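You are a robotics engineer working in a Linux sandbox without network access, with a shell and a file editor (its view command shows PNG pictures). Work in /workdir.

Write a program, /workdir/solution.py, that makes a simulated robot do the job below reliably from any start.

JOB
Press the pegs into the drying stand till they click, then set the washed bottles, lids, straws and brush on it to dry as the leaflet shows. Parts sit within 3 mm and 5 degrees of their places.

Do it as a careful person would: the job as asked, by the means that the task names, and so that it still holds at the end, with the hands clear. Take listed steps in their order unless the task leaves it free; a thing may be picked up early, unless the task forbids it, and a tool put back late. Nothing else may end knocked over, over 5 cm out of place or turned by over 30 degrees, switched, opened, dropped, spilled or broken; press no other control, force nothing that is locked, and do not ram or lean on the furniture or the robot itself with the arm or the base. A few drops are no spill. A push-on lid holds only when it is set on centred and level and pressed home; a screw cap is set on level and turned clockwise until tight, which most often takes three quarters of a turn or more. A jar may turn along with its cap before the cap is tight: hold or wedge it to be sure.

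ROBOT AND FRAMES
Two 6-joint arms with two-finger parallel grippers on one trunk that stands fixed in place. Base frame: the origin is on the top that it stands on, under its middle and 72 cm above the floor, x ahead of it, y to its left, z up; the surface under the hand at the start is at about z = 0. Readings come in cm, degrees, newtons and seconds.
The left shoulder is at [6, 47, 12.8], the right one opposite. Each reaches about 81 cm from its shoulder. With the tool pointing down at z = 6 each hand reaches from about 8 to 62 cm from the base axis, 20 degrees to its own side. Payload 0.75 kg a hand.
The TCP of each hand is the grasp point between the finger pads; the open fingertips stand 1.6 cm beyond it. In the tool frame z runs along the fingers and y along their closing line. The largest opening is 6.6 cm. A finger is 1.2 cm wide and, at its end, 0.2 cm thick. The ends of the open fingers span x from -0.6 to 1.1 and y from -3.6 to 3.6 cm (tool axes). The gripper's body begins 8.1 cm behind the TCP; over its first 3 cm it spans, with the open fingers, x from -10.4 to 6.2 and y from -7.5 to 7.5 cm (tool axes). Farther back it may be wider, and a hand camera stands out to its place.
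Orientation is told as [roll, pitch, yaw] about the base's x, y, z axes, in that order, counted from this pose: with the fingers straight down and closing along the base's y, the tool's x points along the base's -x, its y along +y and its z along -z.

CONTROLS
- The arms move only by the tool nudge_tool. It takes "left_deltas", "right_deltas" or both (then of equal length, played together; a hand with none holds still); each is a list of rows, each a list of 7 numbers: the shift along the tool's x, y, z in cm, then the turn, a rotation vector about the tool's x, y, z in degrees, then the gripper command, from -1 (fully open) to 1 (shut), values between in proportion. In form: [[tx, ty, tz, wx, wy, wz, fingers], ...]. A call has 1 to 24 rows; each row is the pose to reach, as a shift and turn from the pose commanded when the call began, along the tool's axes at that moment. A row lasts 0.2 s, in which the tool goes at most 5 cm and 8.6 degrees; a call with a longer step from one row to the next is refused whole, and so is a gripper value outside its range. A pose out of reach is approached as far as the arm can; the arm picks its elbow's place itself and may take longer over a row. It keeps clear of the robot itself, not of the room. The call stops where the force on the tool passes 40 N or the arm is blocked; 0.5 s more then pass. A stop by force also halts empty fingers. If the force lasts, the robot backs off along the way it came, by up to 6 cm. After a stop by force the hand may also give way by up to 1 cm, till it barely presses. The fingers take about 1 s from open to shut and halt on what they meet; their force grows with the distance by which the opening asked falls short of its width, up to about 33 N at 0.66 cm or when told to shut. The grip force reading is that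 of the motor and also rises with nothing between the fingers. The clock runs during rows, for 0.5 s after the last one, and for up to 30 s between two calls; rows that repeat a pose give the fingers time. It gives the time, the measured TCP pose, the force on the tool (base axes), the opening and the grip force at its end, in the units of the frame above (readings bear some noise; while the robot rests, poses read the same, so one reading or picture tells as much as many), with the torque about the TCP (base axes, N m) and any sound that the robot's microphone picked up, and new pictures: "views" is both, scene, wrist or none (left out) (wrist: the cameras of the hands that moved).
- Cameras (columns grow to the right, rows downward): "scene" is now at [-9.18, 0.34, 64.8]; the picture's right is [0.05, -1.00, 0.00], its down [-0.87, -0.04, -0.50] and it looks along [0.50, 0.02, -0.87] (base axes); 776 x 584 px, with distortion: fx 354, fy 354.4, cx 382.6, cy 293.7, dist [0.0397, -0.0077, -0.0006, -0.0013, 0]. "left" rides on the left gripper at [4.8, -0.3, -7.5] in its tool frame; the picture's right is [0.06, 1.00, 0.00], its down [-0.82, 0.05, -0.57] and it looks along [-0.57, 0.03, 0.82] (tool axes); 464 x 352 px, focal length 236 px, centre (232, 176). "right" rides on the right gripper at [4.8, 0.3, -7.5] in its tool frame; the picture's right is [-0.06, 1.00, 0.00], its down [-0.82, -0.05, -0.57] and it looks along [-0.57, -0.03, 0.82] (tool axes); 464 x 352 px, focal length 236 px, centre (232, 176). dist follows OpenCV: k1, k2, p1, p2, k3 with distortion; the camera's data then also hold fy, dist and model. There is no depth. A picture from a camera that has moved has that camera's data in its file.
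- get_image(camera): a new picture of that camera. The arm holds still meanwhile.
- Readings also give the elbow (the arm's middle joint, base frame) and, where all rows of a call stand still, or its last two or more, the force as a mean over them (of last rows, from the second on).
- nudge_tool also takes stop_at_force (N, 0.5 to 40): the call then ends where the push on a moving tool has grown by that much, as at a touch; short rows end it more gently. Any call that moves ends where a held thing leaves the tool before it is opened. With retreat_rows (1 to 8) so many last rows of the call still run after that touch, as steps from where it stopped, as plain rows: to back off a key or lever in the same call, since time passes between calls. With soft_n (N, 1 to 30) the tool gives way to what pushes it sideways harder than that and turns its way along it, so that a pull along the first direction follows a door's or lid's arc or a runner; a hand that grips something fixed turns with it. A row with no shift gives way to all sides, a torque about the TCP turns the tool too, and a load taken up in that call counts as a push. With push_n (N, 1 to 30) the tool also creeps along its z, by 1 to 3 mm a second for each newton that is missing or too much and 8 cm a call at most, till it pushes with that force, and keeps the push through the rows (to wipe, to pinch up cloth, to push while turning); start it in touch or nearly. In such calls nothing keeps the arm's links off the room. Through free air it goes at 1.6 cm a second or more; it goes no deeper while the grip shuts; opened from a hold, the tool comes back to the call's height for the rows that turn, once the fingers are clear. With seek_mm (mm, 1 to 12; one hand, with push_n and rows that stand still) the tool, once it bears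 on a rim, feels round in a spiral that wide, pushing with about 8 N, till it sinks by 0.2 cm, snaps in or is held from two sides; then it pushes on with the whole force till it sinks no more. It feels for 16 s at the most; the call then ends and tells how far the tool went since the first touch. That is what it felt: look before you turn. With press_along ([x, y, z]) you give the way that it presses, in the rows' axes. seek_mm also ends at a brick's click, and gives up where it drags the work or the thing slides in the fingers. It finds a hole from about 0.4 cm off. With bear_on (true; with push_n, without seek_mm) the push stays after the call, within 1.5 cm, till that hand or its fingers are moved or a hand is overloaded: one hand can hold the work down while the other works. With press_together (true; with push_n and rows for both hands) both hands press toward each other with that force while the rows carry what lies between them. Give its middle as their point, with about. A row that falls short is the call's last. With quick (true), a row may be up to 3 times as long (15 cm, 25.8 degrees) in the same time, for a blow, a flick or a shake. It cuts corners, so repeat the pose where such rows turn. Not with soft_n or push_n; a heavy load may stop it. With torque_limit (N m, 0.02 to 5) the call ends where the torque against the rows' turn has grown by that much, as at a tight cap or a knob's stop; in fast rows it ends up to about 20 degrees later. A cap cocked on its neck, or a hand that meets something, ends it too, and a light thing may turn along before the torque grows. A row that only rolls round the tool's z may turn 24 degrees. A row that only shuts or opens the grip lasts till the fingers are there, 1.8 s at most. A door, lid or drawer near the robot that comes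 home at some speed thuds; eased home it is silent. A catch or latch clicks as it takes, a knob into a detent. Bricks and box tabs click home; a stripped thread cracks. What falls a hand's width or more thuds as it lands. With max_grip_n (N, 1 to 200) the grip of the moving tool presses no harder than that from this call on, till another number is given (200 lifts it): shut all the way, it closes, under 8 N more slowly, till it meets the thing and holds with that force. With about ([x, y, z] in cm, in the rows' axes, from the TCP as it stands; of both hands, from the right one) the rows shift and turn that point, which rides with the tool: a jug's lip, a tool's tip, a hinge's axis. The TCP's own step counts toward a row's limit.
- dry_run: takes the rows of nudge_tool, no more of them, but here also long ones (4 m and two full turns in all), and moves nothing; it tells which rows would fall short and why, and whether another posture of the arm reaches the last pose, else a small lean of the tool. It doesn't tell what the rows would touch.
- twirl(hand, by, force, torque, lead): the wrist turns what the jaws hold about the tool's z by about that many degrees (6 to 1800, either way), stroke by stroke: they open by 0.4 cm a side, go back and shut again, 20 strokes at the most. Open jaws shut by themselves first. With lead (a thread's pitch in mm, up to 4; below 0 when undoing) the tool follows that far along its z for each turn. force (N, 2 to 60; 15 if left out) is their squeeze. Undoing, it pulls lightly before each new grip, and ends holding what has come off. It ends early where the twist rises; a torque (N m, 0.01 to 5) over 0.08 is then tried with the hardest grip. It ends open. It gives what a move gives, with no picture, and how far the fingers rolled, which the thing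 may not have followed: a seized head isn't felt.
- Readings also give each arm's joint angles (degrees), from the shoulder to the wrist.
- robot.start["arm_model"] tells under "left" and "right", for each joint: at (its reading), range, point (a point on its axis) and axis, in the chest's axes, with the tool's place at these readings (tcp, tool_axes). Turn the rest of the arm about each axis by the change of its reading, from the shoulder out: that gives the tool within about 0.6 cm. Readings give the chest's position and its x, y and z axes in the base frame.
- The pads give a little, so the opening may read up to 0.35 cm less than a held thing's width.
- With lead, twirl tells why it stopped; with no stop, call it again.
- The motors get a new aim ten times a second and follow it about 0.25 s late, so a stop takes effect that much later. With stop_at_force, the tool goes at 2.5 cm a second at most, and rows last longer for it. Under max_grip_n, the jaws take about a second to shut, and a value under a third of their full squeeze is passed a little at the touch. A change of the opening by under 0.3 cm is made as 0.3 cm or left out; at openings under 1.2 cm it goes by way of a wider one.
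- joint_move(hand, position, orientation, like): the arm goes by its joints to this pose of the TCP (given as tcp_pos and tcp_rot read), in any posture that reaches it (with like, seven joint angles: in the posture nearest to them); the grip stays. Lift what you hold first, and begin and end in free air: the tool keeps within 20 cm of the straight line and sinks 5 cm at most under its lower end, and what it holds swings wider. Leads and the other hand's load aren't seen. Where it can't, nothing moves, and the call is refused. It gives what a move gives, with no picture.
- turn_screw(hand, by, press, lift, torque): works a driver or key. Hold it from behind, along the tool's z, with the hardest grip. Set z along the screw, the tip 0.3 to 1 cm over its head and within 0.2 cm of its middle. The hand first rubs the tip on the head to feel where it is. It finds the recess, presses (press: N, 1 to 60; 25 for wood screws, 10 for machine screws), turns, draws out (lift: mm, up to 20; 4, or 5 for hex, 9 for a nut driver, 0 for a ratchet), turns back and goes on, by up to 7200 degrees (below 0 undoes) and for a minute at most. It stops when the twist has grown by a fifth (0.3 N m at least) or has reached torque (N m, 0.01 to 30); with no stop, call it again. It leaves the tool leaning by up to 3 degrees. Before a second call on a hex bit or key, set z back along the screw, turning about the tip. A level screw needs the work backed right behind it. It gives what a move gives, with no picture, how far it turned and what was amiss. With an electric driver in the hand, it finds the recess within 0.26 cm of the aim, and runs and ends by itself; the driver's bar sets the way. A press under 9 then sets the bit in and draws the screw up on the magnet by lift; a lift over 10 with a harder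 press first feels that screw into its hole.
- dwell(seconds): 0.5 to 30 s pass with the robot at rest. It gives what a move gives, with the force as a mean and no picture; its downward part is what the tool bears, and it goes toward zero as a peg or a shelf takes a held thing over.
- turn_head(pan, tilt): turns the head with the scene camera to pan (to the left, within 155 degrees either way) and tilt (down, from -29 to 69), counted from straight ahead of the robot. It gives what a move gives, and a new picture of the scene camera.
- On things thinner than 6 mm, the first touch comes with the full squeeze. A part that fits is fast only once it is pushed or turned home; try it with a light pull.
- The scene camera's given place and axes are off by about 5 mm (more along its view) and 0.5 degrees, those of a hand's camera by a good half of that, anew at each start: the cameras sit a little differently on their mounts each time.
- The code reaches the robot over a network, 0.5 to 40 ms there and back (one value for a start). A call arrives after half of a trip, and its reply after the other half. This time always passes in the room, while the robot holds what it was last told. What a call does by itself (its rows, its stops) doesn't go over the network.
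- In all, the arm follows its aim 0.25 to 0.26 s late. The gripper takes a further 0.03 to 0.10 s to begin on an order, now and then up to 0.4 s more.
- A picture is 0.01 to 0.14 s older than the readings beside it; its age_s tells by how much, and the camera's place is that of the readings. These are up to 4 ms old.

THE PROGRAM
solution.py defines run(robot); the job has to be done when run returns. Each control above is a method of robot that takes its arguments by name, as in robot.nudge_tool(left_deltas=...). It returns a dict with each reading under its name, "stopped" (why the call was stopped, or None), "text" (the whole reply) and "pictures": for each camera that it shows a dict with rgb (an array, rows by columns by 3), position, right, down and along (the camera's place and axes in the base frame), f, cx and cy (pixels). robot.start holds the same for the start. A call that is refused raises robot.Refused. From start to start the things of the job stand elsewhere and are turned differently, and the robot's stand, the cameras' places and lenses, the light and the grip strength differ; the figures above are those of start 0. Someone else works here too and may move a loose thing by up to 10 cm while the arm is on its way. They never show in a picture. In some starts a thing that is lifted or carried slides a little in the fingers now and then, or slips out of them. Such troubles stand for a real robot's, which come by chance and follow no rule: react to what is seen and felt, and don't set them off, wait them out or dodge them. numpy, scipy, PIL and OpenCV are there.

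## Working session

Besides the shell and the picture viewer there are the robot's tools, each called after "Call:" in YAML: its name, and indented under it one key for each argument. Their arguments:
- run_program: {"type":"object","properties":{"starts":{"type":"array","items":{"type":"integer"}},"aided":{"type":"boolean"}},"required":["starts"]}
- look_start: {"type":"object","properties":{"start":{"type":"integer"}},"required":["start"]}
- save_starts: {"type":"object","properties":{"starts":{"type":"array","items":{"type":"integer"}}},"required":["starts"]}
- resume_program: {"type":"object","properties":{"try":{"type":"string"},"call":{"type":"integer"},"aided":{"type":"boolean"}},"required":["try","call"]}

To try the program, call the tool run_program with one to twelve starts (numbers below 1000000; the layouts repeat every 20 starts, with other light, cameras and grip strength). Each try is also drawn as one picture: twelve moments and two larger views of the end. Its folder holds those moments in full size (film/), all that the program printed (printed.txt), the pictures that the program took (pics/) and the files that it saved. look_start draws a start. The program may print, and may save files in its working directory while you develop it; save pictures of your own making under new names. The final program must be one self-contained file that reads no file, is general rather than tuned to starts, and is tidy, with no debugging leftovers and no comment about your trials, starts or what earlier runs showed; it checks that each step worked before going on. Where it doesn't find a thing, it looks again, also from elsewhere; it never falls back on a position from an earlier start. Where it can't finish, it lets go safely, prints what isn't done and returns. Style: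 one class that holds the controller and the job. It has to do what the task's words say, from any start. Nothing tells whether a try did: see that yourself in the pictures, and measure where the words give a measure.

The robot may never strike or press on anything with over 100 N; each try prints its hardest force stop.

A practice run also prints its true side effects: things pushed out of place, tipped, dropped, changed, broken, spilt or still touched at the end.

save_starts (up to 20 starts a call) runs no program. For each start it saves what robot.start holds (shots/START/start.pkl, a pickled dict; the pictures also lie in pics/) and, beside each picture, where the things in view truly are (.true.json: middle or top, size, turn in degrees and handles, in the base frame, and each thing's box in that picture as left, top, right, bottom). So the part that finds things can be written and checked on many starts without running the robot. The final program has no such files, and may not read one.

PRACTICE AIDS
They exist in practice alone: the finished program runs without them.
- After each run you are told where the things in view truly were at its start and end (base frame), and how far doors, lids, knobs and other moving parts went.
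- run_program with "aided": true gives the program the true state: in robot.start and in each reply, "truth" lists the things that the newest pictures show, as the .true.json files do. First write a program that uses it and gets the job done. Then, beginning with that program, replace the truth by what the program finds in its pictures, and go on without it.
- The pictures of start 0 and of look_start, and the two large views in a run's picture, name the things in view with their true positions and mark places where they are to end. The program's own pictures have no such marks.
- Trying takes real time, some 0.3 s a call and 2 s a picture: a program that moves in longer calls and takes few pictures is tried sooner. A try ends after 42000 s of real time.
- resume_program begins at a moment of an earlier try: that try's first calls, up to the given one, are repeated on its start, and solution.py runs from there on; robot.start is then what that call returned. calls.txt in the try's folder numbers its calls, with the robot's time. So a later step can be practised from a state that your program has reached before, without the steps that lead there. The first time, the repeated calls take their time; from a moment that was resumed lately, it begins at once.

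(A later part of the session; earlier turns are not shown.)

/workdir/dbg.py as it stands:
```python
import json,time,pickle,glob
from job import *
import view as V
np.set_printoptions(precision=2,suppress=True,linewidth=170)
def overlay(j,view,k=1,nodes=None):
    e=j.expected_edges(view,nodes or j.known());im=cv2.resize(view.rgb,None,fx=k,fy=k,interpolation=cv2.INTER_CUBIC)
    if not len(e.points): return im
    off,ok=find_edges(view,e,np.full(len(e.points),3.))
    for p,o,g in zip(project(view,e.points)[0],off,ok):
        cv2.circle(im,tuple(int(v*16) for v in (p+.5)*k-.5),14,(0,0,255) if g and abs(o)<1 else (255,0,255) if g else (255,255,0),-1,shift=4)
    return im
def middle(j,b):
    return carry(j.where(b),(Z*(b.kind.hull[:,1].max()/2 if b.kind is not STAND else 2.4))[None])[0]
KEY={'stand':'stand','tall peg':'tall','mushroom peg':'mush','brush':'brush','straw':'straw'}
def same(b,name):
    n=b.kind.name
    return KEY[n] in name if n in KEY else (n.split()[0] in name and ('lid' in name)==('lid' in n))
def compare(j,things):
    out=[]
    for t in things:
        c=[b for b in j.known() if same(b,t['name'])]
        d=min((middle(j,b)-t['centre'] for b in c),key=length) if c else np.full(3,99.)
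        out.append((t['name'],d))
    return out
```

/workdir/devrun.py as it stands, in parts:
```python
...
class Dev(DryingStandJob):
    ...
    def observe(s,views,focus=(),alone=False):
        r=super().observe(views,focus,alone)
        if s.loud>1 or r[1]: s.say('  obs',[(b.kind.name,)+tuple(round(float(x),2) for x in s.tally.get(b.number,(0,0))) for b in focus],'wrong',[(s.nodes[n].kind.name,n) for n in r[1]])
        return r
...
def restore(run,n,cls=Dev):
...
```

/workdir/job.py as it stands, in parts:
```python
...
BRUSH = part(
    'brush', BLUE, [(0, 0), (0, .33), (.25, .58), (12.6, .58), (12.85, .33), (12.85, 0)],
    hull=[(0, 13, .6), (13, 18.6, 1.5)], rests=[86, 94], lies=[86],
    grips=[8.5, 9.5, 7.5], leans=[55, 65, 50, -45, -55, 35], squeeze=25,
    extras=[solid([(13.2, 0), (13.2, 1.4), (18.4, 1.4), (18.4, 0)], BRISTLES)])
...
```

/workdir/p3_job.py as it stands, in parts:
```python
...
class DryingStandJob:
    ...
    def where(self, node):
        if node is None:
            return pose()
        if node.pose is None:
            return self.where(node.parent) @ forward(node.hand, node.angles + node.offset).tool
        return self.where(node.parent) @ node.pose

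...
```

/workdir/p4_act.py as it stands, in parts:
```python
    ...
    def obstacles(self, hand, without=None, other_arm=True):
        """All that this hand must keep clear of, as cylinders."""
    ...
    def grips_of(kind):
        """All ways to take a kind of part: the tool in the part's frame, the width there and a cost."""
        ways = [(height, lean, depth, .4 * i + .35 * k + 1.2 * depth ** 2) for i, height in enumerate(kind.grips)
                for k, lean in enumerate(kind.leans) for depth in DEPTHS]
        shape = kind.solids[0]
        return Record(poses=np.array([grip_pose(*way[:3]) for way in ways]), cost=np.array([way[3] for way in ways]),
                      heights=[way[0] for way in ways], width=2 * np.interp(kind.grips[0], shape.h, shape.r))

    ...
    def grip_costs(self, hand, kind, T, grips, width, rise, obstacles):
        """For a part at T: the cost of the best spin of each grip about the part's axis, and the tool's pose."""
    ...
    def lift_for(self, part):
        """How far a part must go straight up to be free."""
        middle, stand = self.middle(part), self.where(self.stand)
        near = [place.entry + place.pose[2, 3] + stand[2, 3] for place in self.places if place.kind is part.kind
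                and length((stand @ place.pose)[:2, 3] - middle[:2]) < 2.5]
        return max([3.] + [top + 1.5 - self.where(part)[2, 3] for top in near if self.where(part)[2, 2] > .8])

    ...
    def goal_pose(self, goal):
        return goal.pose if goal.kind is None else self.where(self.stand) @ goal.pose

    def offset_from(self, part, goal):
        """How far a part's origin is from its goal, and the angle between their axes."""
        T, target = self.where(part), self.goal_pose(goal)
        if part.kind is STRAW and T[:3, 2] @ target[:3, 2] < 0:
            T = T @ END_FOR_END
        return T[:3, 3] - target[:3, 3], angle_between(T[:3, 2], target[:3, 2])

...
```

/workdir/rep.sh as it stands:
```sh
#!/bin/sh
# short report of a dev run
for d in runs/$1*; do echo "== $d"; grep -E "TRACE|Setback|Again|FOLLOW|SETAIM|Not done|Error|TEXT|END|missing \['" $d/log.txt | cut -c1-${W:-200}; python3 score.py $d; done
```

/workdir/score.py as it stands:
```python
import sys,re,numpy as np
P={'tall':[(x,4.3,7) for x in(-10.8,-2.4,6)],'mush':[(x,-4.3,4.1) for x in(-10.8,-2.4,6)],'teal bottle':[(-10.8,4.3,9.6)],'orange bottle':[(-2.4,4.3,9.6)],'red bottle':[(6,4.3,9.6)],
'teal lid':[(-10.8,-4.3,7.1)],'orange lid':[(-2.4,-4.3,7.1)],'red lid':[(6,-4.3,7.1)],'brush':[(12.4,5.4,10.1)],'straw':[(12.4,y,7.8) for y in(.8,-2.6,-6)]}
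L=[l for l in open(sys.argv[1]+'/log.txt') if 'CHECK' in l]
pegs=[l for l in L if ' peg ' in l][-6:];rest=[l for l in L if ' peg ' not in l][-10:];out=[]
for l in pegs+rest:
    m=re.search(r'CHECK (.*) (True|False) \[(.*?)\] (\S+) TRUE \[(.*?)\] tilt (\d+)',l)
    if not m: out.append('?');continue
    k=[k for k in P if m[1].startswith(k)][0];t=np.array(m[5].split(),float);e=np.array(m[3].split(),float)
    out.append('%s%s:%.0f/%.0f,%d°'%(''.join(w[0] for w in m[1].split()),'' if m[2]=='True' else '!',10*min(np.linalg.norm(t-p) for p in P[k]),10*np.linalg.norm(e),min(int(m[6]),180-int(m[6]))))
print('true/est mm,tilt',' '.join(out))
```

Call:
run_program:
  starts: [208,210,212,213,215,216,217,218]
  aided: true

```text
start 208: the program ran to its end; ended at 1556 s after 732 calls; force stops 0; side effects: none; picture: runs/023_start208/film.png
truly, at the start (base frame, cm): drying stand base middle [25.6, 0.5, 2.4], turned -92.0 degrees; teal open bottle middle [40.1, 25.9, 7.4], turned 3.0 degrees; teal bottle lid middle [31.9, 33.7, 2.1], turned 3.0 degrees; thick straw middle [20.0, 33.1, 1.8], turned 3.0 degrees; orange open bottle middle [39.2, 42.3, 7.4], turned 3.0 degrees; orange bottle lid middle [32.3, 25.5, 2.1], turned 3.0 degrees; thick straw middle [23.2, 33.2, 1.8], turned 3.0 degrees; red open bottle middle [39.7, 34.1, 7.4], turned 3.0 degrees; red bottle lid middle [31.5, 41.9, 2.1], turned 3.0 degrees; thick straw middle [26.4, 33.4, 1.8], turned 3.0 degrees; small brush middle [20.9, -36.5, 2.5], turned 106.0 degrees; tall peg middle [34.3, -24.6, 6.6], turned 17.0 degrees; mushroom peg middle [26.2, -27.2, 3.7], turned 17.0 degrees; tall peg middle [36.5, -31.8, 6.6], turned 17.0 degrees; mushroom peg middle [28.4, -34.3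, 3.7], turned 17.0 degrees; tall peg middle [38.7, -39.0, 6.6], turned 17.0 degrees
truly, at the end (base frame, cm): drying stand base middle [25.4, 0.3, 2.4], turned -92.0 degrees; teal open bottle middle [29.9, 10.9, 9.7], turned -65.0 degrees; teal bottle lid middle [21.4, 11.1, 7.1], turned -47.0 degrees; thick straw middle [22.5, -12.0, 7.8], turned -23.0 degrees; orange open bottle middle [29.8, 2.5, 9.7], turned 36.0 degrees; orange bottle lid middle [21.1, 2.9, 7.1], turned -84.0 degrees; thick straw middle [25.9, -12.2, 7.8], turned -5.0 degrees; red open bottle middle [29.6, -5.8, 9.7], turned -1.0 degrees; red bottle lid middle [20.9, -5.5, 7.1], turned -154.0 degrees; thick straw middle [19.0, -11.9, 7.8], turned -40.0 degrees; small brush middle [30.4, -12.3, 10.1], turned 151.0 degrees; tall peg middle [30.0, 10.9, 7.1], turned 110.0 degrees; tall peg middle [29.8, 2.6, 7.1], turned 91.0 degrees; mushroom peg middle [21.2, 2.8, 4.1], turned 138.0 degrees; tall peg middle [29.5, -5.8, 7.1], turned 105.0 degrees; mushroom peg middle [20.9, -5.6, 4.1], turned 123.0 degrees
[732 1556s] CHECK straw True [-0.02 -0.05  0.03] 0.3 TRUE [12.42 -5.97  7.8 ] tilt 0
[732 1556s] END real 1782s

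start 210: the program ran to its end; ended at 1423 s after 686 calls; force stops 0; side effects: none; picture: runs/023_start210/film.png
truly, at the start (base frame, cm): drying stand base middle [24.3, 0.0, 2.4], turned -92.0 degrees; teal open bottle middle [39.6, 23.3, 7.4], turned 0.0 degrees; teal bottle lid middle [31.8, 31.5, 2.1], turned 0.0 degrees; thick straw middle [19.9, 31.5, 1.8], turned 0.0 degrees; orange open bottle middle [39.6, 39.7, 7.4], turned 0.0 degrees; orange bottle lid middle [31.8, 23.3, 2.1], turned 0.0 degrees; thick straw middle [23.1, 31.5, 1.8], turned 0.0 degrees; red open bottle middle [39.6, 31.5, 7.4], turned 0.0 degrees; red bottle lid middle [31.8, 39.7, 2.1], turned 0.0 degrees; thick straw middle [26.3, 31.5, 1.8], turned 0.0 degrees; small brush middle [20.5, -37.4, 2.5], turned 97.0 degrees; tall peg middle [35.6, -27.8, 6.6], turned 8.0 degrees; mushroom peg middle [27.2, -29.0, 3.7], turned 8.0 degrees; tall peg middle [36.6, -35.2, 6.6], turned 8.0 degrees; mushroom peg middle [28.2, -36.4, 3.7], turned 8.0 degrees; tall peg middle [37.7, -42.6, 6.6], turned 8.0 degrees
truly, at the end (base frame, cm): drying stand base middle [24.3, 0.0, 2.4], turned -92.0 degrees; teal open bottle middle [29.2, 10.6, 9.6], turned -1.0 degrees; teal bottle lid middle [20.5, 10.9, 7.1], turned -90.0 degrees; thick straw middle [21.2, -12.3, 7.8], turned -38.0 degrees; orange open bottle middle [28.8, 2.3, 9.7], turned 43.0 degrees; orange bottle lid middle [20.2, 2.7, 7.1], turned 81.0 degrees; thick straw middle [17.8, -12.2, 7.8], turned -43.0 degrees; red open bottle middle [28.4, -6.2, 9.6], turned -2.0 degrees; red bottle lid middle [19.8, -5.7, 7.1], turned -134.0 degrees; thick straw middle [24.6, -12.4, 7.8], turned -49.0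 degrees; small brush middle [29.2, -12.6, 10.1], turned 157.0 degrees; tall peg middle [29.1, 10.6, 7.0], turned 106.0 degrees; tall peg middle [28.7, 2.2, 7.1], turned 91.0 degrees; mushroom peg middle [20.1, 2.6, 4.1], turned -80.0 degrees; tall peg middle [28.4, -6.1, 7.0], turned 79.0 degrees; mushroom peg middle [19.8, -5.8, 4.1], turned -86.0 degrees
[686 1423s] CHECK straw True [ 0.01 -0.02  0.09] 0.5 TRUE [12.42 -6.07  7.8 ] tilt 0
[686 1423s] END real 1627s

start 212: the program ran to its end; ended at 1408 s after 677 calls; force stops 0; side effects: none; picture: runs/023_start212/film.png
truly, at the start (base frame, cm): drying stand base middle [25.7, 0.3, 2.4], turned -90.0 degrees; teal open bottle middle [39.2, 28.4, 7.4], turned 0.0 degrees; teal bottle lid middle [31.4, 36.5, 2.1], turned 0.0 degrees; thick straw middle [19.5, 36.5, 1.8], turned 0.0 degrees; orange open bottle middle [39.2, 44.8, 7.4], turned 0.0 degrees; orange bottle lid middle [31.4, 28.3, 2.1], turned 0.0 degrees; thick straw middle [22.7, 36.5, 1.8], turned 0.0 degrees; red open bottle middle [39.2, 36.6, 7.4], turned 0.0 degrees; red bottle lid middle [31.4, 44.7, 2.1], turned 0.0 degrees; thick straw middle [25.9, 36.5, 1.8], turned 0.0 degrees; small brush middle [19.5, -36.1, 2.5], turned 106.0 degrees; tall peg middle [33.0, -24.3, 6.6], turned 17.0 degrees; mushroom peg middle [24.9, -26.8, 3.7], turned 17.0 degrees; tall peg middle [35.2, -31.5, 6.6], turned 17.0 degrees; mushroom peg middle [27.0, -33.9, 3.7], turned 17.0 degrees; tall peg middle [37.4, -38.6, 6.6], turned 17.0 degrees
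truly, at the end (base frame, cm): drying stand base middle [25.6, 0.2, 2.4], turned -90.0 degrees; teal open bottle middle [30.0, 11.0, 9.7], turned 50.0 degrees; teal bottle lid middle [21.3, 10.9, 7.1], turned -98.0 degrees; thick straw middle [19.7, -12.3, 7.8], turned -40.0 degrees; orange open bottle middle [29.9, 2.6, 9.6], turned -45.0 degrees; orange bottle lid middle [21.4, 2.6, 7.1], turned -105.0 degrees; thick straw middle [23.1, -12.2, 7.8], turned -18.0 degrees; red open bottle middle [29.9, -5.8, 9.6], turned -11.0 degrees; red bottle lid middle [21.5, -5.9, 7.1], turned -148.0 degrees; thick straw middle [26.5, -12.3, 7.8], turned -7.0 degrees; small brush middle [31.0, -11.9, 10.1], turned 158.0 degrees; tall peg middle [29.9, 11.0, 7.1], turned 104.0 degrees; tall peg middle [29.9, 2.6, 7.0], turned 90.0 degrees; mushroom peg middle [21.3, 2.5, 4.1], turned 110.0 degrees; tall peg middle [30.0, -5.8, 7.0], turned -121.0 degrees; mushroom peg middle [21.4, -5.9, 4.1], turned 118.0 degrees
[677 1408s] CHECK straw True [-0.04 -0.02  0.02] 0.3 TRUE [12.5 -5.9  7.8] tilt 0
[677 1408s] END real 1630s

start 213: the program ran to its end; ended at 1421 s after 685 calls; force stops 0; side effects: none; picture: runs/023_start213/film.png
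truly, at the start (base frame, cm): drying stand base middle [25.7, 0.0, 2.4], turned -78.0 degrees; teal open bottle middle [39.6, 23.3, 7.4], turned 0.0 degrees; teal bottle lid middle [31.8, 31.5, 2.1], turned 0.0 degrees; thick straw middle [19.9, 31.5, 1.8], turned 0.0 degrees; orange open bottle middle [39.6, 39.7, 7.4], turned 0.0 degrees; orange bottle lid middle [31.8, 23.3, 2.1], turned 0.0 degrees; thick straw middle [23.1, 31.5, 1.8], turned 0.0 degrees; red open bottle middle [39.6, 31.5, 7.4], turned 0.0 degrees; red bottle lid middle [31.8, 39.7, 2.1], turned 0.0 degrees; thick straw middle [26.3, 31.5, 1.8], turned 0.0 degrees; small brush middle [20.8, -36.5, 2.5], turned 92.0 degrees; tall peg middle [36.6, -28.2, 6.6], turned 3.0 degrees; mushroom peg middle [28.1, -28.7, 3.7], turned 3.0 degrees; tall peg middle [37.1, -35.7, 6.6], turned 3.0 degrees; mushroom peg middle [28.6, -36.2, 3.7], turned 3.0 degrees; tall peg middle [37.5, -43.2, 6.6], turned 3.0 degrees
truly, at the end (base frame, cm): drying stand base middle [25.5, -0.1, 2.4], turned -78.0 degrees; teal open bottle middle [27.6, 11.3, 9.7], turned 28.0 degrees; teal bottle lid middle [19.1, 9.5, 7.1], turned -63.0 degrees; thick straw middle [22.1, -13.5, 7.8], turned -31.0 degrees; orange open bottle middle [29.3, 3.0, 9.7], turned 49.0 degrees; orange bottle lid middle [20.8, 1.3, 7.1], turned 73.0 degrees; thick straw middle [25.6, -12.7, 7.8], turned -19.0 degrees; red open bottle middle [31.0, -5.1, 9.7], turned -10.0 degrees; red bottle lid middle [22.5, -7.0, 7.1], turned -133.0 degrees; thick straw middle [28.8, -12.1, 7.8], turned -39.0 degrees; small brush middle [33.4, -11.1, 10.1], turned 147.0 degrees; tall peg middle [27.5, 11.4, 7.1], turned 102.0 degrees; tall peg middle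 [29.2, 3.1, 7.1], turned 87.0 degrees; mushroom peg middle [20.8, 1.4, 4.1], turned 110.0 degrees; tall peg middle [31.0, -5.1, 7.1], turned -136.0 degrees; mushroom peg middle [22.6, -6.8, 4.1], turned 125.0 degrees
[685 1421s] CHECK straw True [-0.03 -0.05  0.03] 0.4 TRUE [12.4  -6.11  7.8 ] tilt 0
[685 1421s] END real 1616s

start 215: the program ran to its end; ended at 1403 s after 669 calls; force stops 0; side effects: none; picture: runs/023_start215/film.png
truly, at the start (base frame, cm): drying stand base middle [25.7, 1.1, 2.4], turned -92.0 degrees; teal open bottle middle [39.6, 23.3, 7.4], turned 0.0 degrees; teal bottle lid middle [31.8, 31.5, 2.1], turned 0.0 degrees; thick straw middle [19.9, 31.5, 1.8], turned 0.0 degrees; orange open bottle middle [39.6, 39.7, 7.4], turned 0.0 degrees; orange bottle lid middle [31.8, 23.3, 2.1], turned 0.0 degrees; thick straw middle [23.1, 31.5, 1.8], turned 0.0 degrees; red open bottle middle [39.6, 31.5, 7.4], turned 0.0 degrees; red bottle lid middle [31.8, 39.7, 2.1], turned 0.0 degrees; thick straw middle [26.3, 31.5, 1.8], turned 0.0 degrees; small brush middle [21.7, -33.2, 2.5], turned 90.0 degrees; tall peg middle [37.8, -25.4, 6.6], turned 2.0 degrees; mushroom peg middle [29.3, -25.6, 3.7], turned 2.0 degrees; tall peg middle [38.0, -32.9, 6.6], turned 2.0 degrees; mushroom peg middle [29.5, -33.1, 3.7], turned 2.0 degrees; tall peg middle [38.2, -40.4, 6.6], turned 2.0 degrees
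truly, at the end (base frame, cm): drying stand base middle [25.6, 0.9, 2.4], turned -92.0 degrees; teal open bottle middle [30.3, 11.5, 9.7], turned -125.0 degrees; teal bottle lid middle [21.7, 11.8, 7.1], turned -87.0 degrees; thick straw middle [19.3, -11.3, 7.8], turned -37.0 degrees; orange open bottle middle [30.1, 3.2, 9.7], turned 36.0 degrees; orange bottle lid middle [21.4, 3.5, 7.1], turned 102.0 degrees; thick straw middle [22.7, -11.4, 7.8], turned -21.0 degrees; red open bottle middle [29.8, -5.2, 9.6], turned -19.0 degrees; red bottle lid middle [21.2, -4.9, 7.1], turned -140.0 degrees; thick straw middle [26.0, -11.4, 7.8], turned -36.0 degrees; small brush middle [30.7, -11.7, 10.1], turned 155.0 degrees; tall peg middle [30.2, 11.6, 7.1], turned 139.0 degrees; tall peg middle [30.0, 3.2, 7.1], turned -179.0 degrees; mushroom peg middle [21.4, 3.5, 4.1], turned -84.0 degrees; tall peg middle [29.7, -5.2, 7.0], turned 27.0 degrees; mushroom peg middle [21.2, -5.0, 4.2], turned -105.0 degrees
[669 1403s] CHECK straw True [ 0.05 -0.04  0.09] 0.5 TRUE [12.41 -5.87  7.8 ] tilt 0
[669 1403s] END real 1604s

start 216: the program ran to its end; ended at 1503 s after 710 calls; force stops 0; side effects: none; picture: runs/023_start216/film.png
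truly, at the start (base frame, cm): drying stand base middle [24.1, 1.7, 2.4], turned -87.0 degrees; teal open bottle middle [39.5, 25.1, 7.4], turned -2.0 degrees; teal bottle lid middle [32.0, 33.6, 2.1], turned -2.0 degrees; thick straw middle [20.1, 34.1, 1.8], turned -2.0 degrees; orange open bottle middle [40.1, 41.5, 7.4], turned -2.0 degrees; orange bottle lid middle [31.7, 25.4, 2.1], turned -2.0 degrees; thick straw middle [23.3, 34.0, 1.8], turned -2.0 degrees; red open bottle middle [39.8, 33.3, 7.4], turned -2.0 degrees; red bottle lid middle [32.3, 41.8, 2.1], turned -2.0 degrees; thick straw middle [26.5, 33.8, 1.8], turned -2.0 degrees; small brush middle [21.7, -34.1, 2.5], turned 91.0 degrees; tall peg middle [37.8, -26.2, 6.6], turned 2.0 degrees; mushroom peg middle [29.3, -26.5, 3.7], turned 2.0 degrees; tall peg middle [38.0, -33.7, 6.6], turned 2.0 degrees; mushroom peg middle [29.5, -34.0, 3.7], turned 2.0 degrees; tall peg middle [38.3, -41.2, 6.6], turned 2.0 degrees
truly, at the end (base frame, cm): drying stand base middle [24.1, 1.6, 2.4], turned -87.0 degrees; teal open bottle middle [28.0, 12.5, 9.6], turned 174.0 degrees; teal bottle lid middle [19.3, 12.1, 7.1], turned -97.0 degrees; thick straw middle [18.6, -11.1, 7.8], turned -44.0 degrees; orange open bottle middle [28.2, 4.2, 9.6], turned 50.0 degrees; orange bottle lid middle [19.6, 3.7, 7.1], turned 69.0 degrees; thick straw middle [22.1, -10.9, 7.8], turned -20.0 degrees; red open bottle middle [28.5, -4.2, 9.6], turned 138.0 degrees; red bottle lid middle [20.0, -4.7, 7.1], turned -145.0 degrees; thick straw middle [25.4, -10.7, 7.8], turned -34.0 degrees; small brush middle [30.0, -10.6, 10.1], turned 150.0 degrees; tall peg middle [27.9, 12.6, 7.0], turned 149.0 degrees; tall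 peg middle [28.2, 4.2, 7.0], turned -175.0 degrees; mushroom peg middle [19.7, 3.8, 4.1], turned -89.0 degrees; tall peg middle [28.6, -4.2, 7.0], turned 27.0 degrees; mushroom peg middle [20.0, -4.6, 4.1], turned -107.0 degrees
[710 1503s] CHECK straw True [ 0.03 -0.07  0.08] 0.4 TRUE [12.39 -6.16  7.8 ] tilt 0
[710 1503s] END real 1687s

start 217: the program ran to its end; ended at 1396 s after 666 calls; force stops 0; side effects: none; picture: runs/023_start217/film.png
truly, at the start (base frame, cm): drying stand base middle [25.1, 2.4, 2.4], turned -89.0 degrees; teal open bottle middle [39.7, 25.3, 7.4], turned 0.0 degrees; teal bottle lid middle [31.9, 33.5, 2.1], turned 0.0 degrees; thick straw middle [20.1, 33.6, 1.8], turned 0.0 degrees; orange open bottle middle [39.8, 41.7, 7.4], turned 0.0 degrees; orange bottle lid middle [31.9, 25.3, 2.1], turned 0.0 degrees; thick straw middle [23.3, 33.6, 1.8], turned 0.0 degrees; red open bottle middle [39.7, 33.5, 7.4], turned 0.0 degrees; red bottle lid middle [32.0, 41.7, 2.1], turned 0.0 degrees; thick straw middle [26.5, 33.6, 1.8], turned 0.0 degrees; small brush middle [21.5, -34.1, 2.5], turned 86.0 degrees; tall peg middle [38.1, -27.5, 6.6], turned -3.0 degrees; mushroom peg middle [29.6, -27.1, 3.7], turned -3.0 degrees; tall peg middle [37.7, -35.0, 6.6], turned -3.0 degrees; mushroom peg middle [29.2, -34.6, 3.7], turned -3.0 degrees; tall peg middle [37.4, -42.5, 6.6], turned -3.0 degrees
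truly, at the end (base frame, cm): drying stand base middle [24.9, 2.1, 2.4], turned -89.0 degrees; teal open bottle middle [29.1, 13.0, 9.6], turned -85.0 degrees; teal bottle lid middle [20.3, 12.8, 7.1], turned -89.0 degrees; thick straw middle [19.1, -10.4, 7.8], turned -32.0 degrees; orange open bottle middle [29.1, 4.7, 9.6], turned 47.0 degrees; orange bottle lid middle [20.5, 4.4, 7.1], turned 86.0 degrees; thick straw middle [22.6, -10.4, 7.8], turned -32.0 degrees; red open bottle middle [29.3, -3.6, 9.6], turned -10.0 degrees; red bottle lid middle [20.8, -4.0, 7.1], turned -137.0 degrees; thick straw middle [26.0, -10.3, 7.8], turned -36.0 degrees; small brush middle [30.6, -10.1, 10.1], turned 134.0 degrees; tall peg middle [29.0, 13.0, 7.0], turned 121.0 degrees; tall peg middle [29.1, 4.6, 7.0], turned 166.0 degrees; mushroom peg middle [20.5, 4.5, 4.1], turned -54.0 degrees; tall peg middle [29.3, -3.8, 7.0], turned 24.0 degrees; mushroom peg middle [20.7, -3.9, 4.1], turned -117.0 degrees
[666 1396s] CHECK straw True [ 0.07 -0.09  0.1 ] 0.5 TRUE [12.4  -6.02  7.8 ] tilt 0
[666 1396s] END real 1575s

start 218: the program ran to its end; ended at 1435 s after 675 calls; force stops 0; side effects: none; picture: runs/023_start218/film.png
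truly, at the start (base frame, cm): drying stand base middle [25.5, 2.6, 2.4], turned -90.0 degrees; teal open bottle middle [40.1, 25.4, 7.4], turned 3.0 degrees; teal bottle lid middle [31.9, 33.2, 2.1], turned 3.0 degrees; thick straw middle [20.0, 32.5, 1.8], turned 3.0 degrees; orange open bottle middle [39.2, 41.8, 7.4], turned 3.0 degrees; orange bottle lid middle [32.3, 25.0, 2.1], turned 3.0 degrees; thick straw middle [23.2, 32.7, 1.8], turned 3.0 degrees; red open bottle middle [39.6, 33.6, 7.4], turned 3.0 degrees; red bottle lid middle [31.4, 41.4, 2.1], turned 3.0 degrees; thick straw middle [26.4, 32.9, 1.8], turned 3.0 degrees; small brush middle [20.6, -31.5, 2.5], turned 86.0 degrees; tall peg middle [37.1, -24.9, 6.6], turned -2.0 degrees; mushroom peg middle [28.7, -24.5, 3.7], turned -2.0 degrees; tall peg middle [36.8, -32.4, 6.6], turned -2.0 degrees; mushroom peg middle [28.3, -32.0, 3.7], turned -2.0 degrees; tall peg middle [36.5, -39.9, 6.6], turned -2.0 degrees
truly, at the end (base frame, cm): drying stand base middle [25.4, 2.5, 2.4], turned -90.0 degrees; teal open bottle middle [29.8, 13.2, 9.7], turned -121.0 degrees; teal bottle lid middle [21.2, 13.2, 7.1], turned -90.0 degrees; thick straw middle [22.8, -9.9, 7.8], turned -37.0 degrees; orange open bottle middle [29.8, 4.9, 9.6], turned 58.0 degrees; orange bottle lid middle [21.1, 4.8, 7.1], turned 92.0 degrees; thick straw middle [26.2, -9.9, 7.8], turned -9.0 degrees; red open bottle middle [29.8, -3.4, 9.6], turned -23.0 degrees; red bottle lid middle [21.3, -3.5, 7.1], turned 75.0 degrees; thick straw middle [19.4, -9.9, 7.8], turned -37.0 degrees; small brush middle [31.0, -10.2, 10.1], turned 138.0 degrees; tall peg middle [29.8, 13.3, 7.1], turned 108.0 degrees; tall peg middle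 [29.7, 4.9, 7.0], turned 73.0 degrees; mushroom peg middle [21.2, 4.9, 4.1], turned 114.0 degrees; tall peg middle [29.7, -3.5, 7.0], turned 91.0 degrees; mushroom peg middle [21.1, -3.5, 4.1], turned 106.0 degrees
[675 1435s] CHECK straw True [-0.06  0.08 -0.06] 1.3 TRUE [12.4 -6.   7.8] tilt 0
[675 1435s] END real 1630s
```

```bash
cd /workdir; W=230 sh rep.sh 023 | grep -v snap; tail -30 runs/023_start208/printed.txt | cut -c1-200; ls runs/023_start208 | grep -v "^s0" | head
```

```text
== runs/023_start208
[506 1073s] TRACE fill > pick > grip > confirm
Setback: the teal lid is not seen where it should be
[520 1114s] TRACE fill > pick > grip > confirm
Setback: the teal lid is not seen where it should be
[530 1140s] TRACE fill > pick > grip > confirm
Setback: the teal lid is not seen where it should be
Again: the straw does not go in
[732 1556s] END real 1782s
true/est mm,tilt tp:1/1,0° tp:1/0,0° tp:1/1,0° mp:1/1,0° mp:1/1,1° mp:1/1,1° rb:2/1,0° ob:1/1,0° tb:2/1,0° rl:1/1,0° ol:1/1,0° tl:2/1,0° b:0/1,0° s:2/1,0° s:1/1,0° s:0/1,0°
== runs/023_start210
[686 1423s] END real 1627s
true/est mm,tilt tp:1/1,0° tp:1/1,0° tp:1/1,0° mp:1/1,0° mp:1/1,0° mp:1/1,0° rb:1/1,0° ob:2/2,0° tb:2/1,0° rl:2/1,1° ol:2/1,0° tl:1/1,0° b:1/1,0° s:1/0,0° s:1/1,0° s:1/1,0°
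== runs/023_start212
[566 1174s] TRACE fill > plan
Setback: there is no way to grip the brush
[567 1179s] TRACE fill > plan
Setback: there is no way to grip the brush
[677 1408s] END real 1630s
true/est mm,tilt tp:1/1,0° tp:0/1,0° tp:1/1,0° mp:1/1,0° mp:1/1,0° mp:1/1,0° rb:0/1,0° ob:0/1,0° tb:1/2,0° rl:2/2,0° ol:1/1,0° tl:1/1,0° b:3/1,3° s:1/1,0° s:1/1,0° s:1/0,0°
== runs/023_start213
[513 1071s] TRACE fill > pick > grip
Setback: the teal lid lies otherwise than planned
[685 1421s] END real 1616s
true/est mm,tilt tp:1/1,0° tp:1/1,0° tp:1/1,0° mp:1/1,0° mp:0/1,0° mp:0/1,0° rb:1/1,0° ob:2/1,0° tb:2/2,0° rl:1/2,1° ol:1/1,0° tl:1/1,0° b:0/1,0° s:1/3,0° s:1/2,0° s:1/1,0°
== runs/023_start215
[669 1403s] END real 1604s
true/est mm,tilt tp:1/1,0° tp:1/1,0° tp:1/1,0° mp:1/1,0° mp:1/1,1° mp:1/1,1° rb:1/1,0° ob:2/2,0° tb:1/1,0° rl:1/1,1° ol:1/1,0° tl:0/1,0° b:1/1,0° s:1/1,0° s:1/2,0° s:1/1,0°
== runs/023_start216
[710 1503s] END real 1687s
true/est mm,tilt tp:1/1,0° tp:1/1,0° tp:1/1,0° mp:1/1,0° mp:0/1,1° mp:0/1,1° rb:2/1,0° ob:1/1,0° tb:2/1,0° rl:1/1,0° ol:1/1,0° tl:1/1,0° b:2/1,0° s:2/1,0° s:1/1,0° s:2/1,0°
== runs/023_start217
[666 1396s] END real 1575s
true/est mm,tilt tp:0/1,0° tp:1/1,0° tp:0/1,0° mp:1/1,1° mp:1/1,0° mp:1/2,0° rb:2/1,0° ob:1/1,0° tb:1/1,0° rl:1/1,0° ol:1/1,0° tl:1/1,0° b:1/1,0° s:1/1,0° s:1/1,0° s:0/2,0°
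== runs/023_start218
[566 1188s] TRACE fill > plan
Setback: there is no way to grip the brush
[567 1192s] TRACE fill > plan
Setback: there is no way to grip the brush
[675 1435s] END real 1630s
true/est mm,tilt tp:1/1,0° tp:0/1,0° tp:0/1,0° mp:1/1,1° mp:1/1,0° mp:1/1,0° rb:1/1,0° ob:1/1,0° tb:2/1,0° rl:2/2,0° ol:1/1,0° tl:1/1,0° b:4/1,3° s:0/1,0° s:0/2,0° s:0/1,0°
[732 1556s] CHECK straw True [-0.02 -0.05  0.03] 0.3 TRUE [12.42 -5.97  7.8 ] tilt 0
[732 1556s] END real 1782s

calls.txt
film
film.png
follow.pkl
log.txt
pics
printed.txt
solution.py
```

View /workdir/runs/023_start208/film.png

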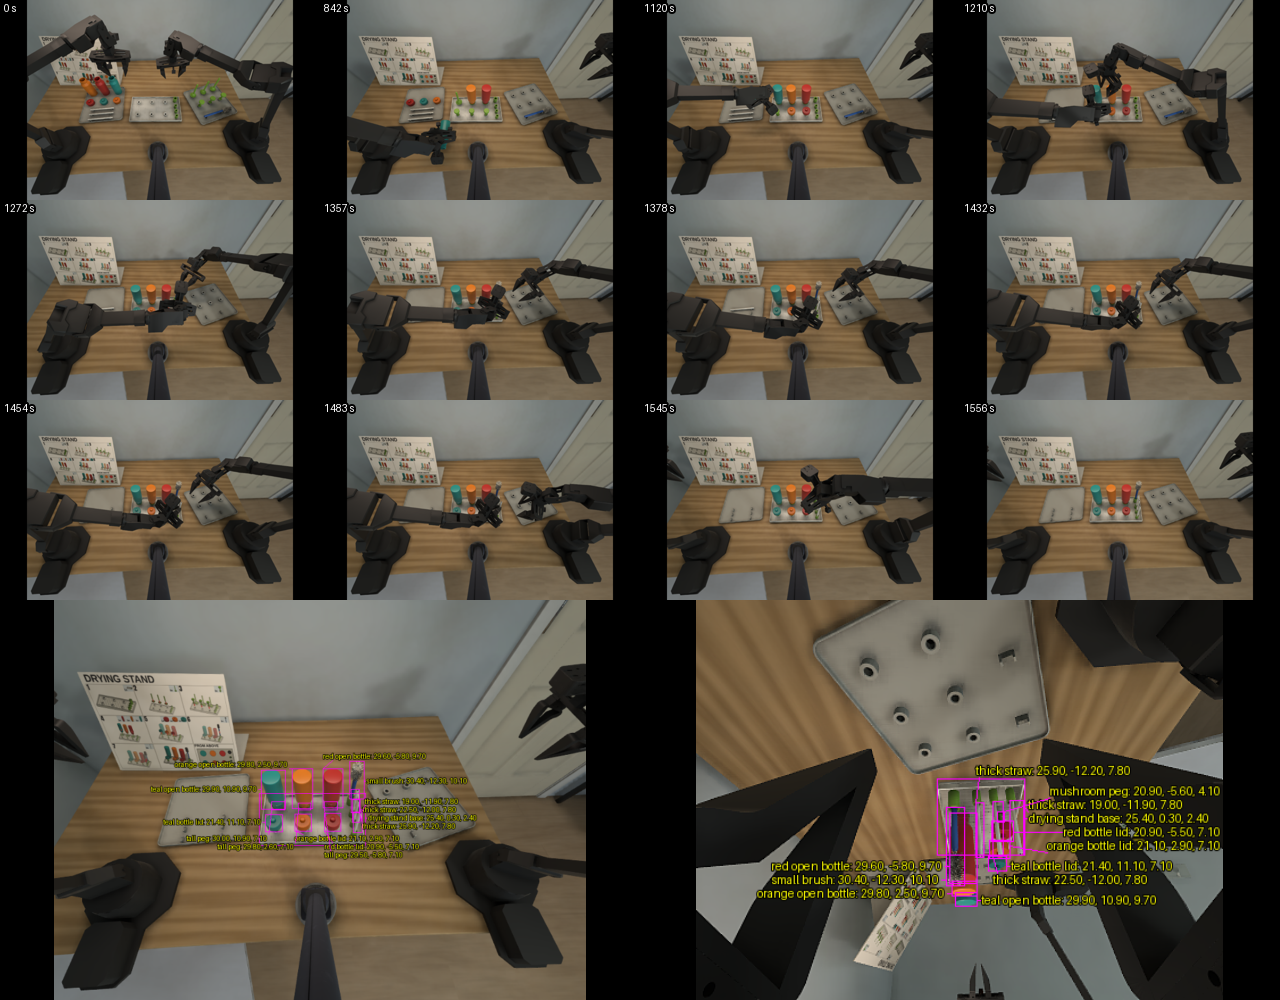

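```bash
cd /workdir; for s in 212 218; do grep -B16 -A8 "FREE brush" runs/023_start$s/log.txt | grep -v obs | cut -c1-180; echo; done; grep -h "FREE brush" runs/02[23]*/log.txt | cut -c1-150; sed -n '/PLAN teal lid/,/FREE teal lid/p' runs/023_start208/log.txt | cut -c1-200 | head -50
```

```text
[549 1142s]   glide [ 0.16  0.02 -0.05] [2.2 0.2 2.8]
[551 1146s]   glide [0.17 0.08 0.01] [-0.7 -0.6 -4.6]
[555 1156s]   held [-0.02 -0.1   6.41] 0.7 p -54.3 s -0.4 [7.23 0.05 6.  ] w 1.07 TRUE [12.4  5.5 16.5] tilt 1
[556 1159s]   glide [ 0.05 -0.12 -0.09] off [ 0.08 -0.12  5.11] 0.2 [0.9 0.1 1.8]
[557 1160s]   held [ 0.09 -0.12  5.15] 0.1 p -54.0 s -0.3 [7.19 0.05 6.01] w 1.07 TRUE [12.6  5.7 15.2] tilt 0
[558 1162s]   glide [-0.06 -0.07 -0.05] off [-0.08 -0.06  4.4 ] 0.1 [1.3 0.4 2.6]
[559 1164s]   glide [-0.07 -0.   -0.02] off [-0.09  0.02  3.18] 0.2 [0.7 0.7 2.9]
[560 1164s]   held [-0.03 -0.06  3.14] 0.4 p -54.6 s -0.2 [7.27 0.04 5.96] w 1.07 TRUE [12.5  5.5 13.2] tilt 0
[561 1167s]   glide [-0.06 -0.08  0.05] off [-0.03 -0.07  0.65] 0.2 [1.6 1.6 2.4]
[562 1169s]   glide [-0.01 -0.03 -0.03] off [-0.01 -0.03  0.02] 0.0 [-0.3  0.1  1.9]
[564 1172s]   glide [ 0.03 -0.12  0.14] [-1.9 -0.8 -3.5]
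[565 1173s] FREE brush [-0.04 -0.02  0.07] 2.2 stand [25.15 -0.12] TRUE [12.1  5.4 10.1] tilt 3
[566 1174s] TRACE fill > plan
Setback: there is no way to grip the brush
[567 1179s] TRACE fill > plan
Setback: there is no way to grip the brush

[549 1155s]   glide [ 0.19 -0.05 -0.  ] [ 1.  -0.7  3.1]
[551 1159s]   glide [-0.02  0.01 -0.03] [-0.2 -0.2 -5. ]
[555 1170s]   held [-0.11 -0.03  6.63] 0.5 p -64.8 s -0.6 [8.01 0.07 4.18] w 1.08 TRUE [12.4  5.4 16.7] tilt 1
[556 1172s]   glide [ 0.04  0.02 -0.03] off [0.06 0.02 5.17] 0.1 [2.2 2.  2.5]
[557 1173s]   held [ 0.02 -0.    5.19] 0.0 p -64.6 s -0.6 [7.98 0.07 4.18] w 1.08 TRUE [12.4  5.6 15.2] tilt 0
[558 1175s]   glide [0.04 0.01 0.  ] off [0.06 0.02 4.45] 0.1 [ 1.1 -0.1  1.7]
[559 1177s]   glide [ 0.01 -0.02 -0.02] off [0.   0.01 3.18] 0.2 [0.1 0.6 2.2]
[560 1178s]   held [ 0.03 -0.    3.17] 0.3 p -64.5 s -0.6 [8.02 0.07 4.16] w 1.08 TRUE [12.4  5.5 13.2] tilt 0
[561 1181s]   glide [-0.03 -0.05 -0.05] off [-0.02 -0.07  0.55] 0.1 [1.9 0.7 1.9]
[562 1182s]   glide [-0.02  0.02  0.04] off [-0.02  0.03  0.09] 0.0 [ 2.5 -0.8  3.3]
[564 1186s]   glide [-0.05 -0.06  0.12] [-2.3 -0.6 -3.4]
[565 1186s] FREE brush [-0.1   0.09  0.03] 2.5 stand [24.82  2.56] TRUE [12.7  5.7 10.1] tilt 3
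[566 1188s] TRACE fill > plan
Setback: there is no way to grip the brush
[567 1192s] TRACE fill > plan
Setback: there is no way to grip the brush

[614 1225s] FREE brush [ 0.05 -0.02 -0.11] 0.4 stand [25.94  0.21] TRUE [12.4   5.43 10.1 ] tilt 0
[640 1337s] FREE brush [-0.07  0.01 -0.06] 0.4 stand [25.19 -1.67] TRUE [12.49  5.17 10.1 ] tilt 1
[568 1184s] FREE brush [ 0.04  0.08 -0.02] 2.3 stand [26.37  0.82] TRUE [12.74  5.6  10.1 ] tilt 2
[608 1210s] FREE brush [-0.01 -0.02 -0.01] 0.5 stand [26.1  -0.63] TRUE [12.39  5.3  10.1 ] tilt 0
[593 1271s] FREE brush [-0.06  0.    0.06] 0.8 stand [25.58  0.15] TRUE [12.52  5.44 10.1 ] tilt 1
[569 1165s] FREE brush [-0.05 -0.03 -0.11] 0.2 stand [24.34 -0.2 ] TRUE [12.52  5.34 10.1 ] tilt 0
[565 1173s] FREE brush [-0.04 -0.02  0.07] 2.2 stand [25.15 -0.12] TRUE [12.1  5.4 10.1] tilt 3
[576 1183s] FREE brush [-0.08  0.11 -0.06] 1.2 stand [25.97 -0.25] TRUE [12.4   5.44 10.1 ] tilt 0
[553 1154s] FREE brush [ 0.02 -0.02 -0.01] 0.9 stand [25.45  0.54] TRUE [12.42  5.44 10.1 ] tilt 1
[586 1235s] FREE brush [-0.02 -0.08  0.02] 0.3 stand [24.03  1.28] TRUE [12.49  5.25 10.1 ] tilt 0
[551 1150s] FREE brush [ 0.02  0.02 -0.04] 0.2 stand [25.21  2.06] TRUE [12.3   5.39 10.1 ] tilt 0
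[565 1186s] FREE brush [-0.1   0.09  0.03] 2.5 stand [24.82  2.56] TRUE [12.7  5.7 10.1] tilt 3
[496 1044s] PLAN teal lid left cost 2.6 h 1.4 lean 30 at [31.75 33.77  1.98] q [ 42.  14. 120. -24.  69. 145.] [ 80.   6. 119. -37.  49.  90.]  0.6s
[506 1073s]   obs [('teal lid', 0.0, 0.0)] wrong [('teal lid', 19)]
[506 1073s]   obs [('teal lid', 0.0, 0.0)] wrong [('teal lid', 19)]
[506 1073s] TRACE fill > pick > grip > confirm
Setback: the teal lid is not seen where it should be
[509 1078s]   glide [-0.04 -0.15  0.07] [ 0.4  0.1 -4.3]
[510 1079s]   obs [] wrong []
[516 1100s]   obs [] wrong []
[516 1100s]   obs [('teal lid', 37.0, 0.78)] wrong []
[516 1100s] PLAN teal lid left cost 10.6 h 1.4 lean -125 at [34.17 28.17  1.33] q [ 57.  16. 123. -45.  60. -48.] [ 44.   3. 138.  41.  58.  46.] [15.4  22.81  2.22] 6.3s
[520 1114s]   obs [('teal lid', 0.0, 0.0)] wrong [('teal lid', 19)]
[520 1114s]   obs [('teal lid', 0.0, 0.0)] wrong [('teal lid', 19)]
[520 1114s] TRACE fill > pick > grip > confirm
Setback: the teal lid is not seen where it should be
[523 1119s]   glide [ 0.01 -0.22  0.12] [ 0.5 -0.8 -3.1]
[524 1120s]   obs [] wrong []
[526 1126s]   obs [] wrong []
[526 1126s]   obs [('teal lid', 38.0, 0.76)] wrong []
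[526 1126s] PLAN teal lid left cost 11.9 h 1.4 lean -125 at [34.16 28.15  1.3 ] q [ 55.  16. 122. -42.  58. -51.] [ 45.   4. 138.  42.  57.  46.] [15.4  22.81  2.22] 6.2s
[530 1140s]   obs [('teal lid', 0.0, 0.0)] wrong [('teal lid', 19)]
[530 1140s]   obs [('teal lid', 0.0, 0.0)] wrong [('teal lid', 19)]
[530 1140s] TRACE fill > pick > grip > confirm
Setback: the teal lid is not seen where it should be
[533 1146s]   glide [ 0.13 -0.12 -0.1 ] [ 0.6 -0.7 -3.9]
[534 1146s]   obs [] wrong []
[536 1153s]   obs [] wrong []
[536 1153s]   obs [('teal lid', 29.0, 1.0)] wrong []
[536 1153s] PLAN teal lid left cost 2.8 h 1.4 lean 30 at [33.73 27.72  1.92] q [ 51.  16. 116. -31.  63. 131.] [ 81.   9. 115. -36.  55.  99.]  0.4s
[544 1176s]   obs [('teal lid', 57.0, 1.0)] wrong []
[545 1178s]   glide [-0.   -0.15  0.04] [-1.  -1.5  3.5]
[546 1179s]   obs [('teal lid', 56.0, 1.0)] wrong []
[547 1181s]   glide [ 0.02 -0.08 -0.02] [ 0.2 -1.8  2.4]
[549 1185s]   glide [ 0.14 -0.07 -0.06] [ 0.3  0.2 -5. ]
[550 1186s]   obs [('teal lid', 63.0, 0.95)] wrong []
[553 1193s]   obs [('teal lid', 78.0, 0.96), ('stand', 181.0, 0.91)] wrong []
[553 1193s]   held [-0.12 -0.19  4.31] 0.5 p -29.3 s -0.2 [0.97 0.01 1.81] w 4.42 TRUE [-10.55  -4.47  11.3 ] tilt 0
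[554 1195s]   glide [0.03 0.03 0.  ] off [0.04 0.02 3.  ] 0.3 [-0.6 -0.7  2.5]
[555 1196s]   obs [('teal lid', 77.0, 0.91), ('stand', 175.0, 0.93)] wrong []
[555 1196s]   held [0.04 0.05 2.98] 0.6 p -29.1 s -0.2 [0.97 0.01 1.81] w 4.42 TRUE [-10.76  -4.28  10.  ] tilt 0
[556 1198s]   glide [ 0.01  0.03 -0.03] off [0.01 0.03 2.22] 0.1 [-1.  -0.5  2.1]
[557 1200s]   glide [-0.    0.02 -0.  ] off [-0.    0.01  1.  ] 0.2 [ 0.8 -0.9  2.5]
[558 1201s]   obs [('teal lid', 73.0, 0.89), ('stand', 170.0, 0.94)] wrong []
[558 1201s]   held [-0.01  0.02  1.  ] 1.2 p -30.3 s -0.2 [0.96 0.01 1.81] w 4.42 TRUE [-10.75  -4.38   8.  ] tilt 1
[559 1203s]   glide [-0.04 -0.09 -0.02] off [-0.03 -0.1   0.58] 0.2 [-0.2 -0.9  2.9]
[560 1204s]   glide [-0.05 -0.05  0.02] off [-0.04 -0.05  0.07] 0.3 [-1.1  1.3  5.2]
[562 1208s]   glide [-0.03 -0.03 -0.05] [ 1.1 -0.1 -3.4]
[563 1209s]   obs [('teal lid', 103.0, 0.89), ('stand', 183.0, 0.93)] wrong []
[563 1209s] FREE teal lid [-0.   -0.05  0.04] 1.0 stand [25.6   0.12] TRUE [-10.65  -4.37   7.1 ] tilt 0
```

```bash
cd /workdir && cat > t20.py <<'E'
from devrun import *
for run in ('023_start212','023_start218'):
    j,v=restore(run,566);j.loud=0;j.observe(v)
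    part=j.parts[12];place=j.places[12];g=j.grips_of(BRUSH)
    print(j.offset_from(part,place),j.lift_for(part),j.where(part))
    for hand in j.arms:
        for name,T,ob,rise in (('put',j.goal_pose(place),j.obstacles(hand,part,False),6.5),('pick',j.where(part),j.obstacles(hand,None,False),j.lift_for(part)),('pick w/o',j.where(part),j.obstacles(hand,part,False),j.lift_for(part))):
            c,t=j.grip_costs(hand,BRUSH,T,g.poses,g.width,rise,ob);print(hand,name,np.isfinite(c).sum(),c.min())
E
python3 t20.py
```

```text
(array([-0.01, -0.04,  0.05]), np.float64(2.3622814825128136)) 5.454875016934131 [[ -0.67  -0.74  -0.01  30.55]
 [  0.74  -0.67   0.04 -12.55]
 [ -0.04   0.02   1.     0.84]
 [  0.     0.     0.     1.  ]]
left put 19 3.953056014564134
left pick 0 inf
left pick w/o 8 9.928193666653833
right put 72 0.39021948407889046
right pick 0 inf
right pick w/o 72 0.3911619444314519
(array([-0.11,  0.1 ,  0.02]), np.float64(2.6457898248577694)) 5.488250637684725 [[-0.63 -0.78  0.03 30.14]
 [ 0.77 -0.63 -0.04 -9.72]
 [ 0.05 -0.    1.    0.81]
 [ 0.    0.    0.    1.  ]]
left put 42 1.4787456476429741
left pick 0 inf
left pick w/o 29 1.3673625534751361
right put 72 0.40822502399901534
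right pick 0 inf
right pick w/o 72 0.4234082780640488
```

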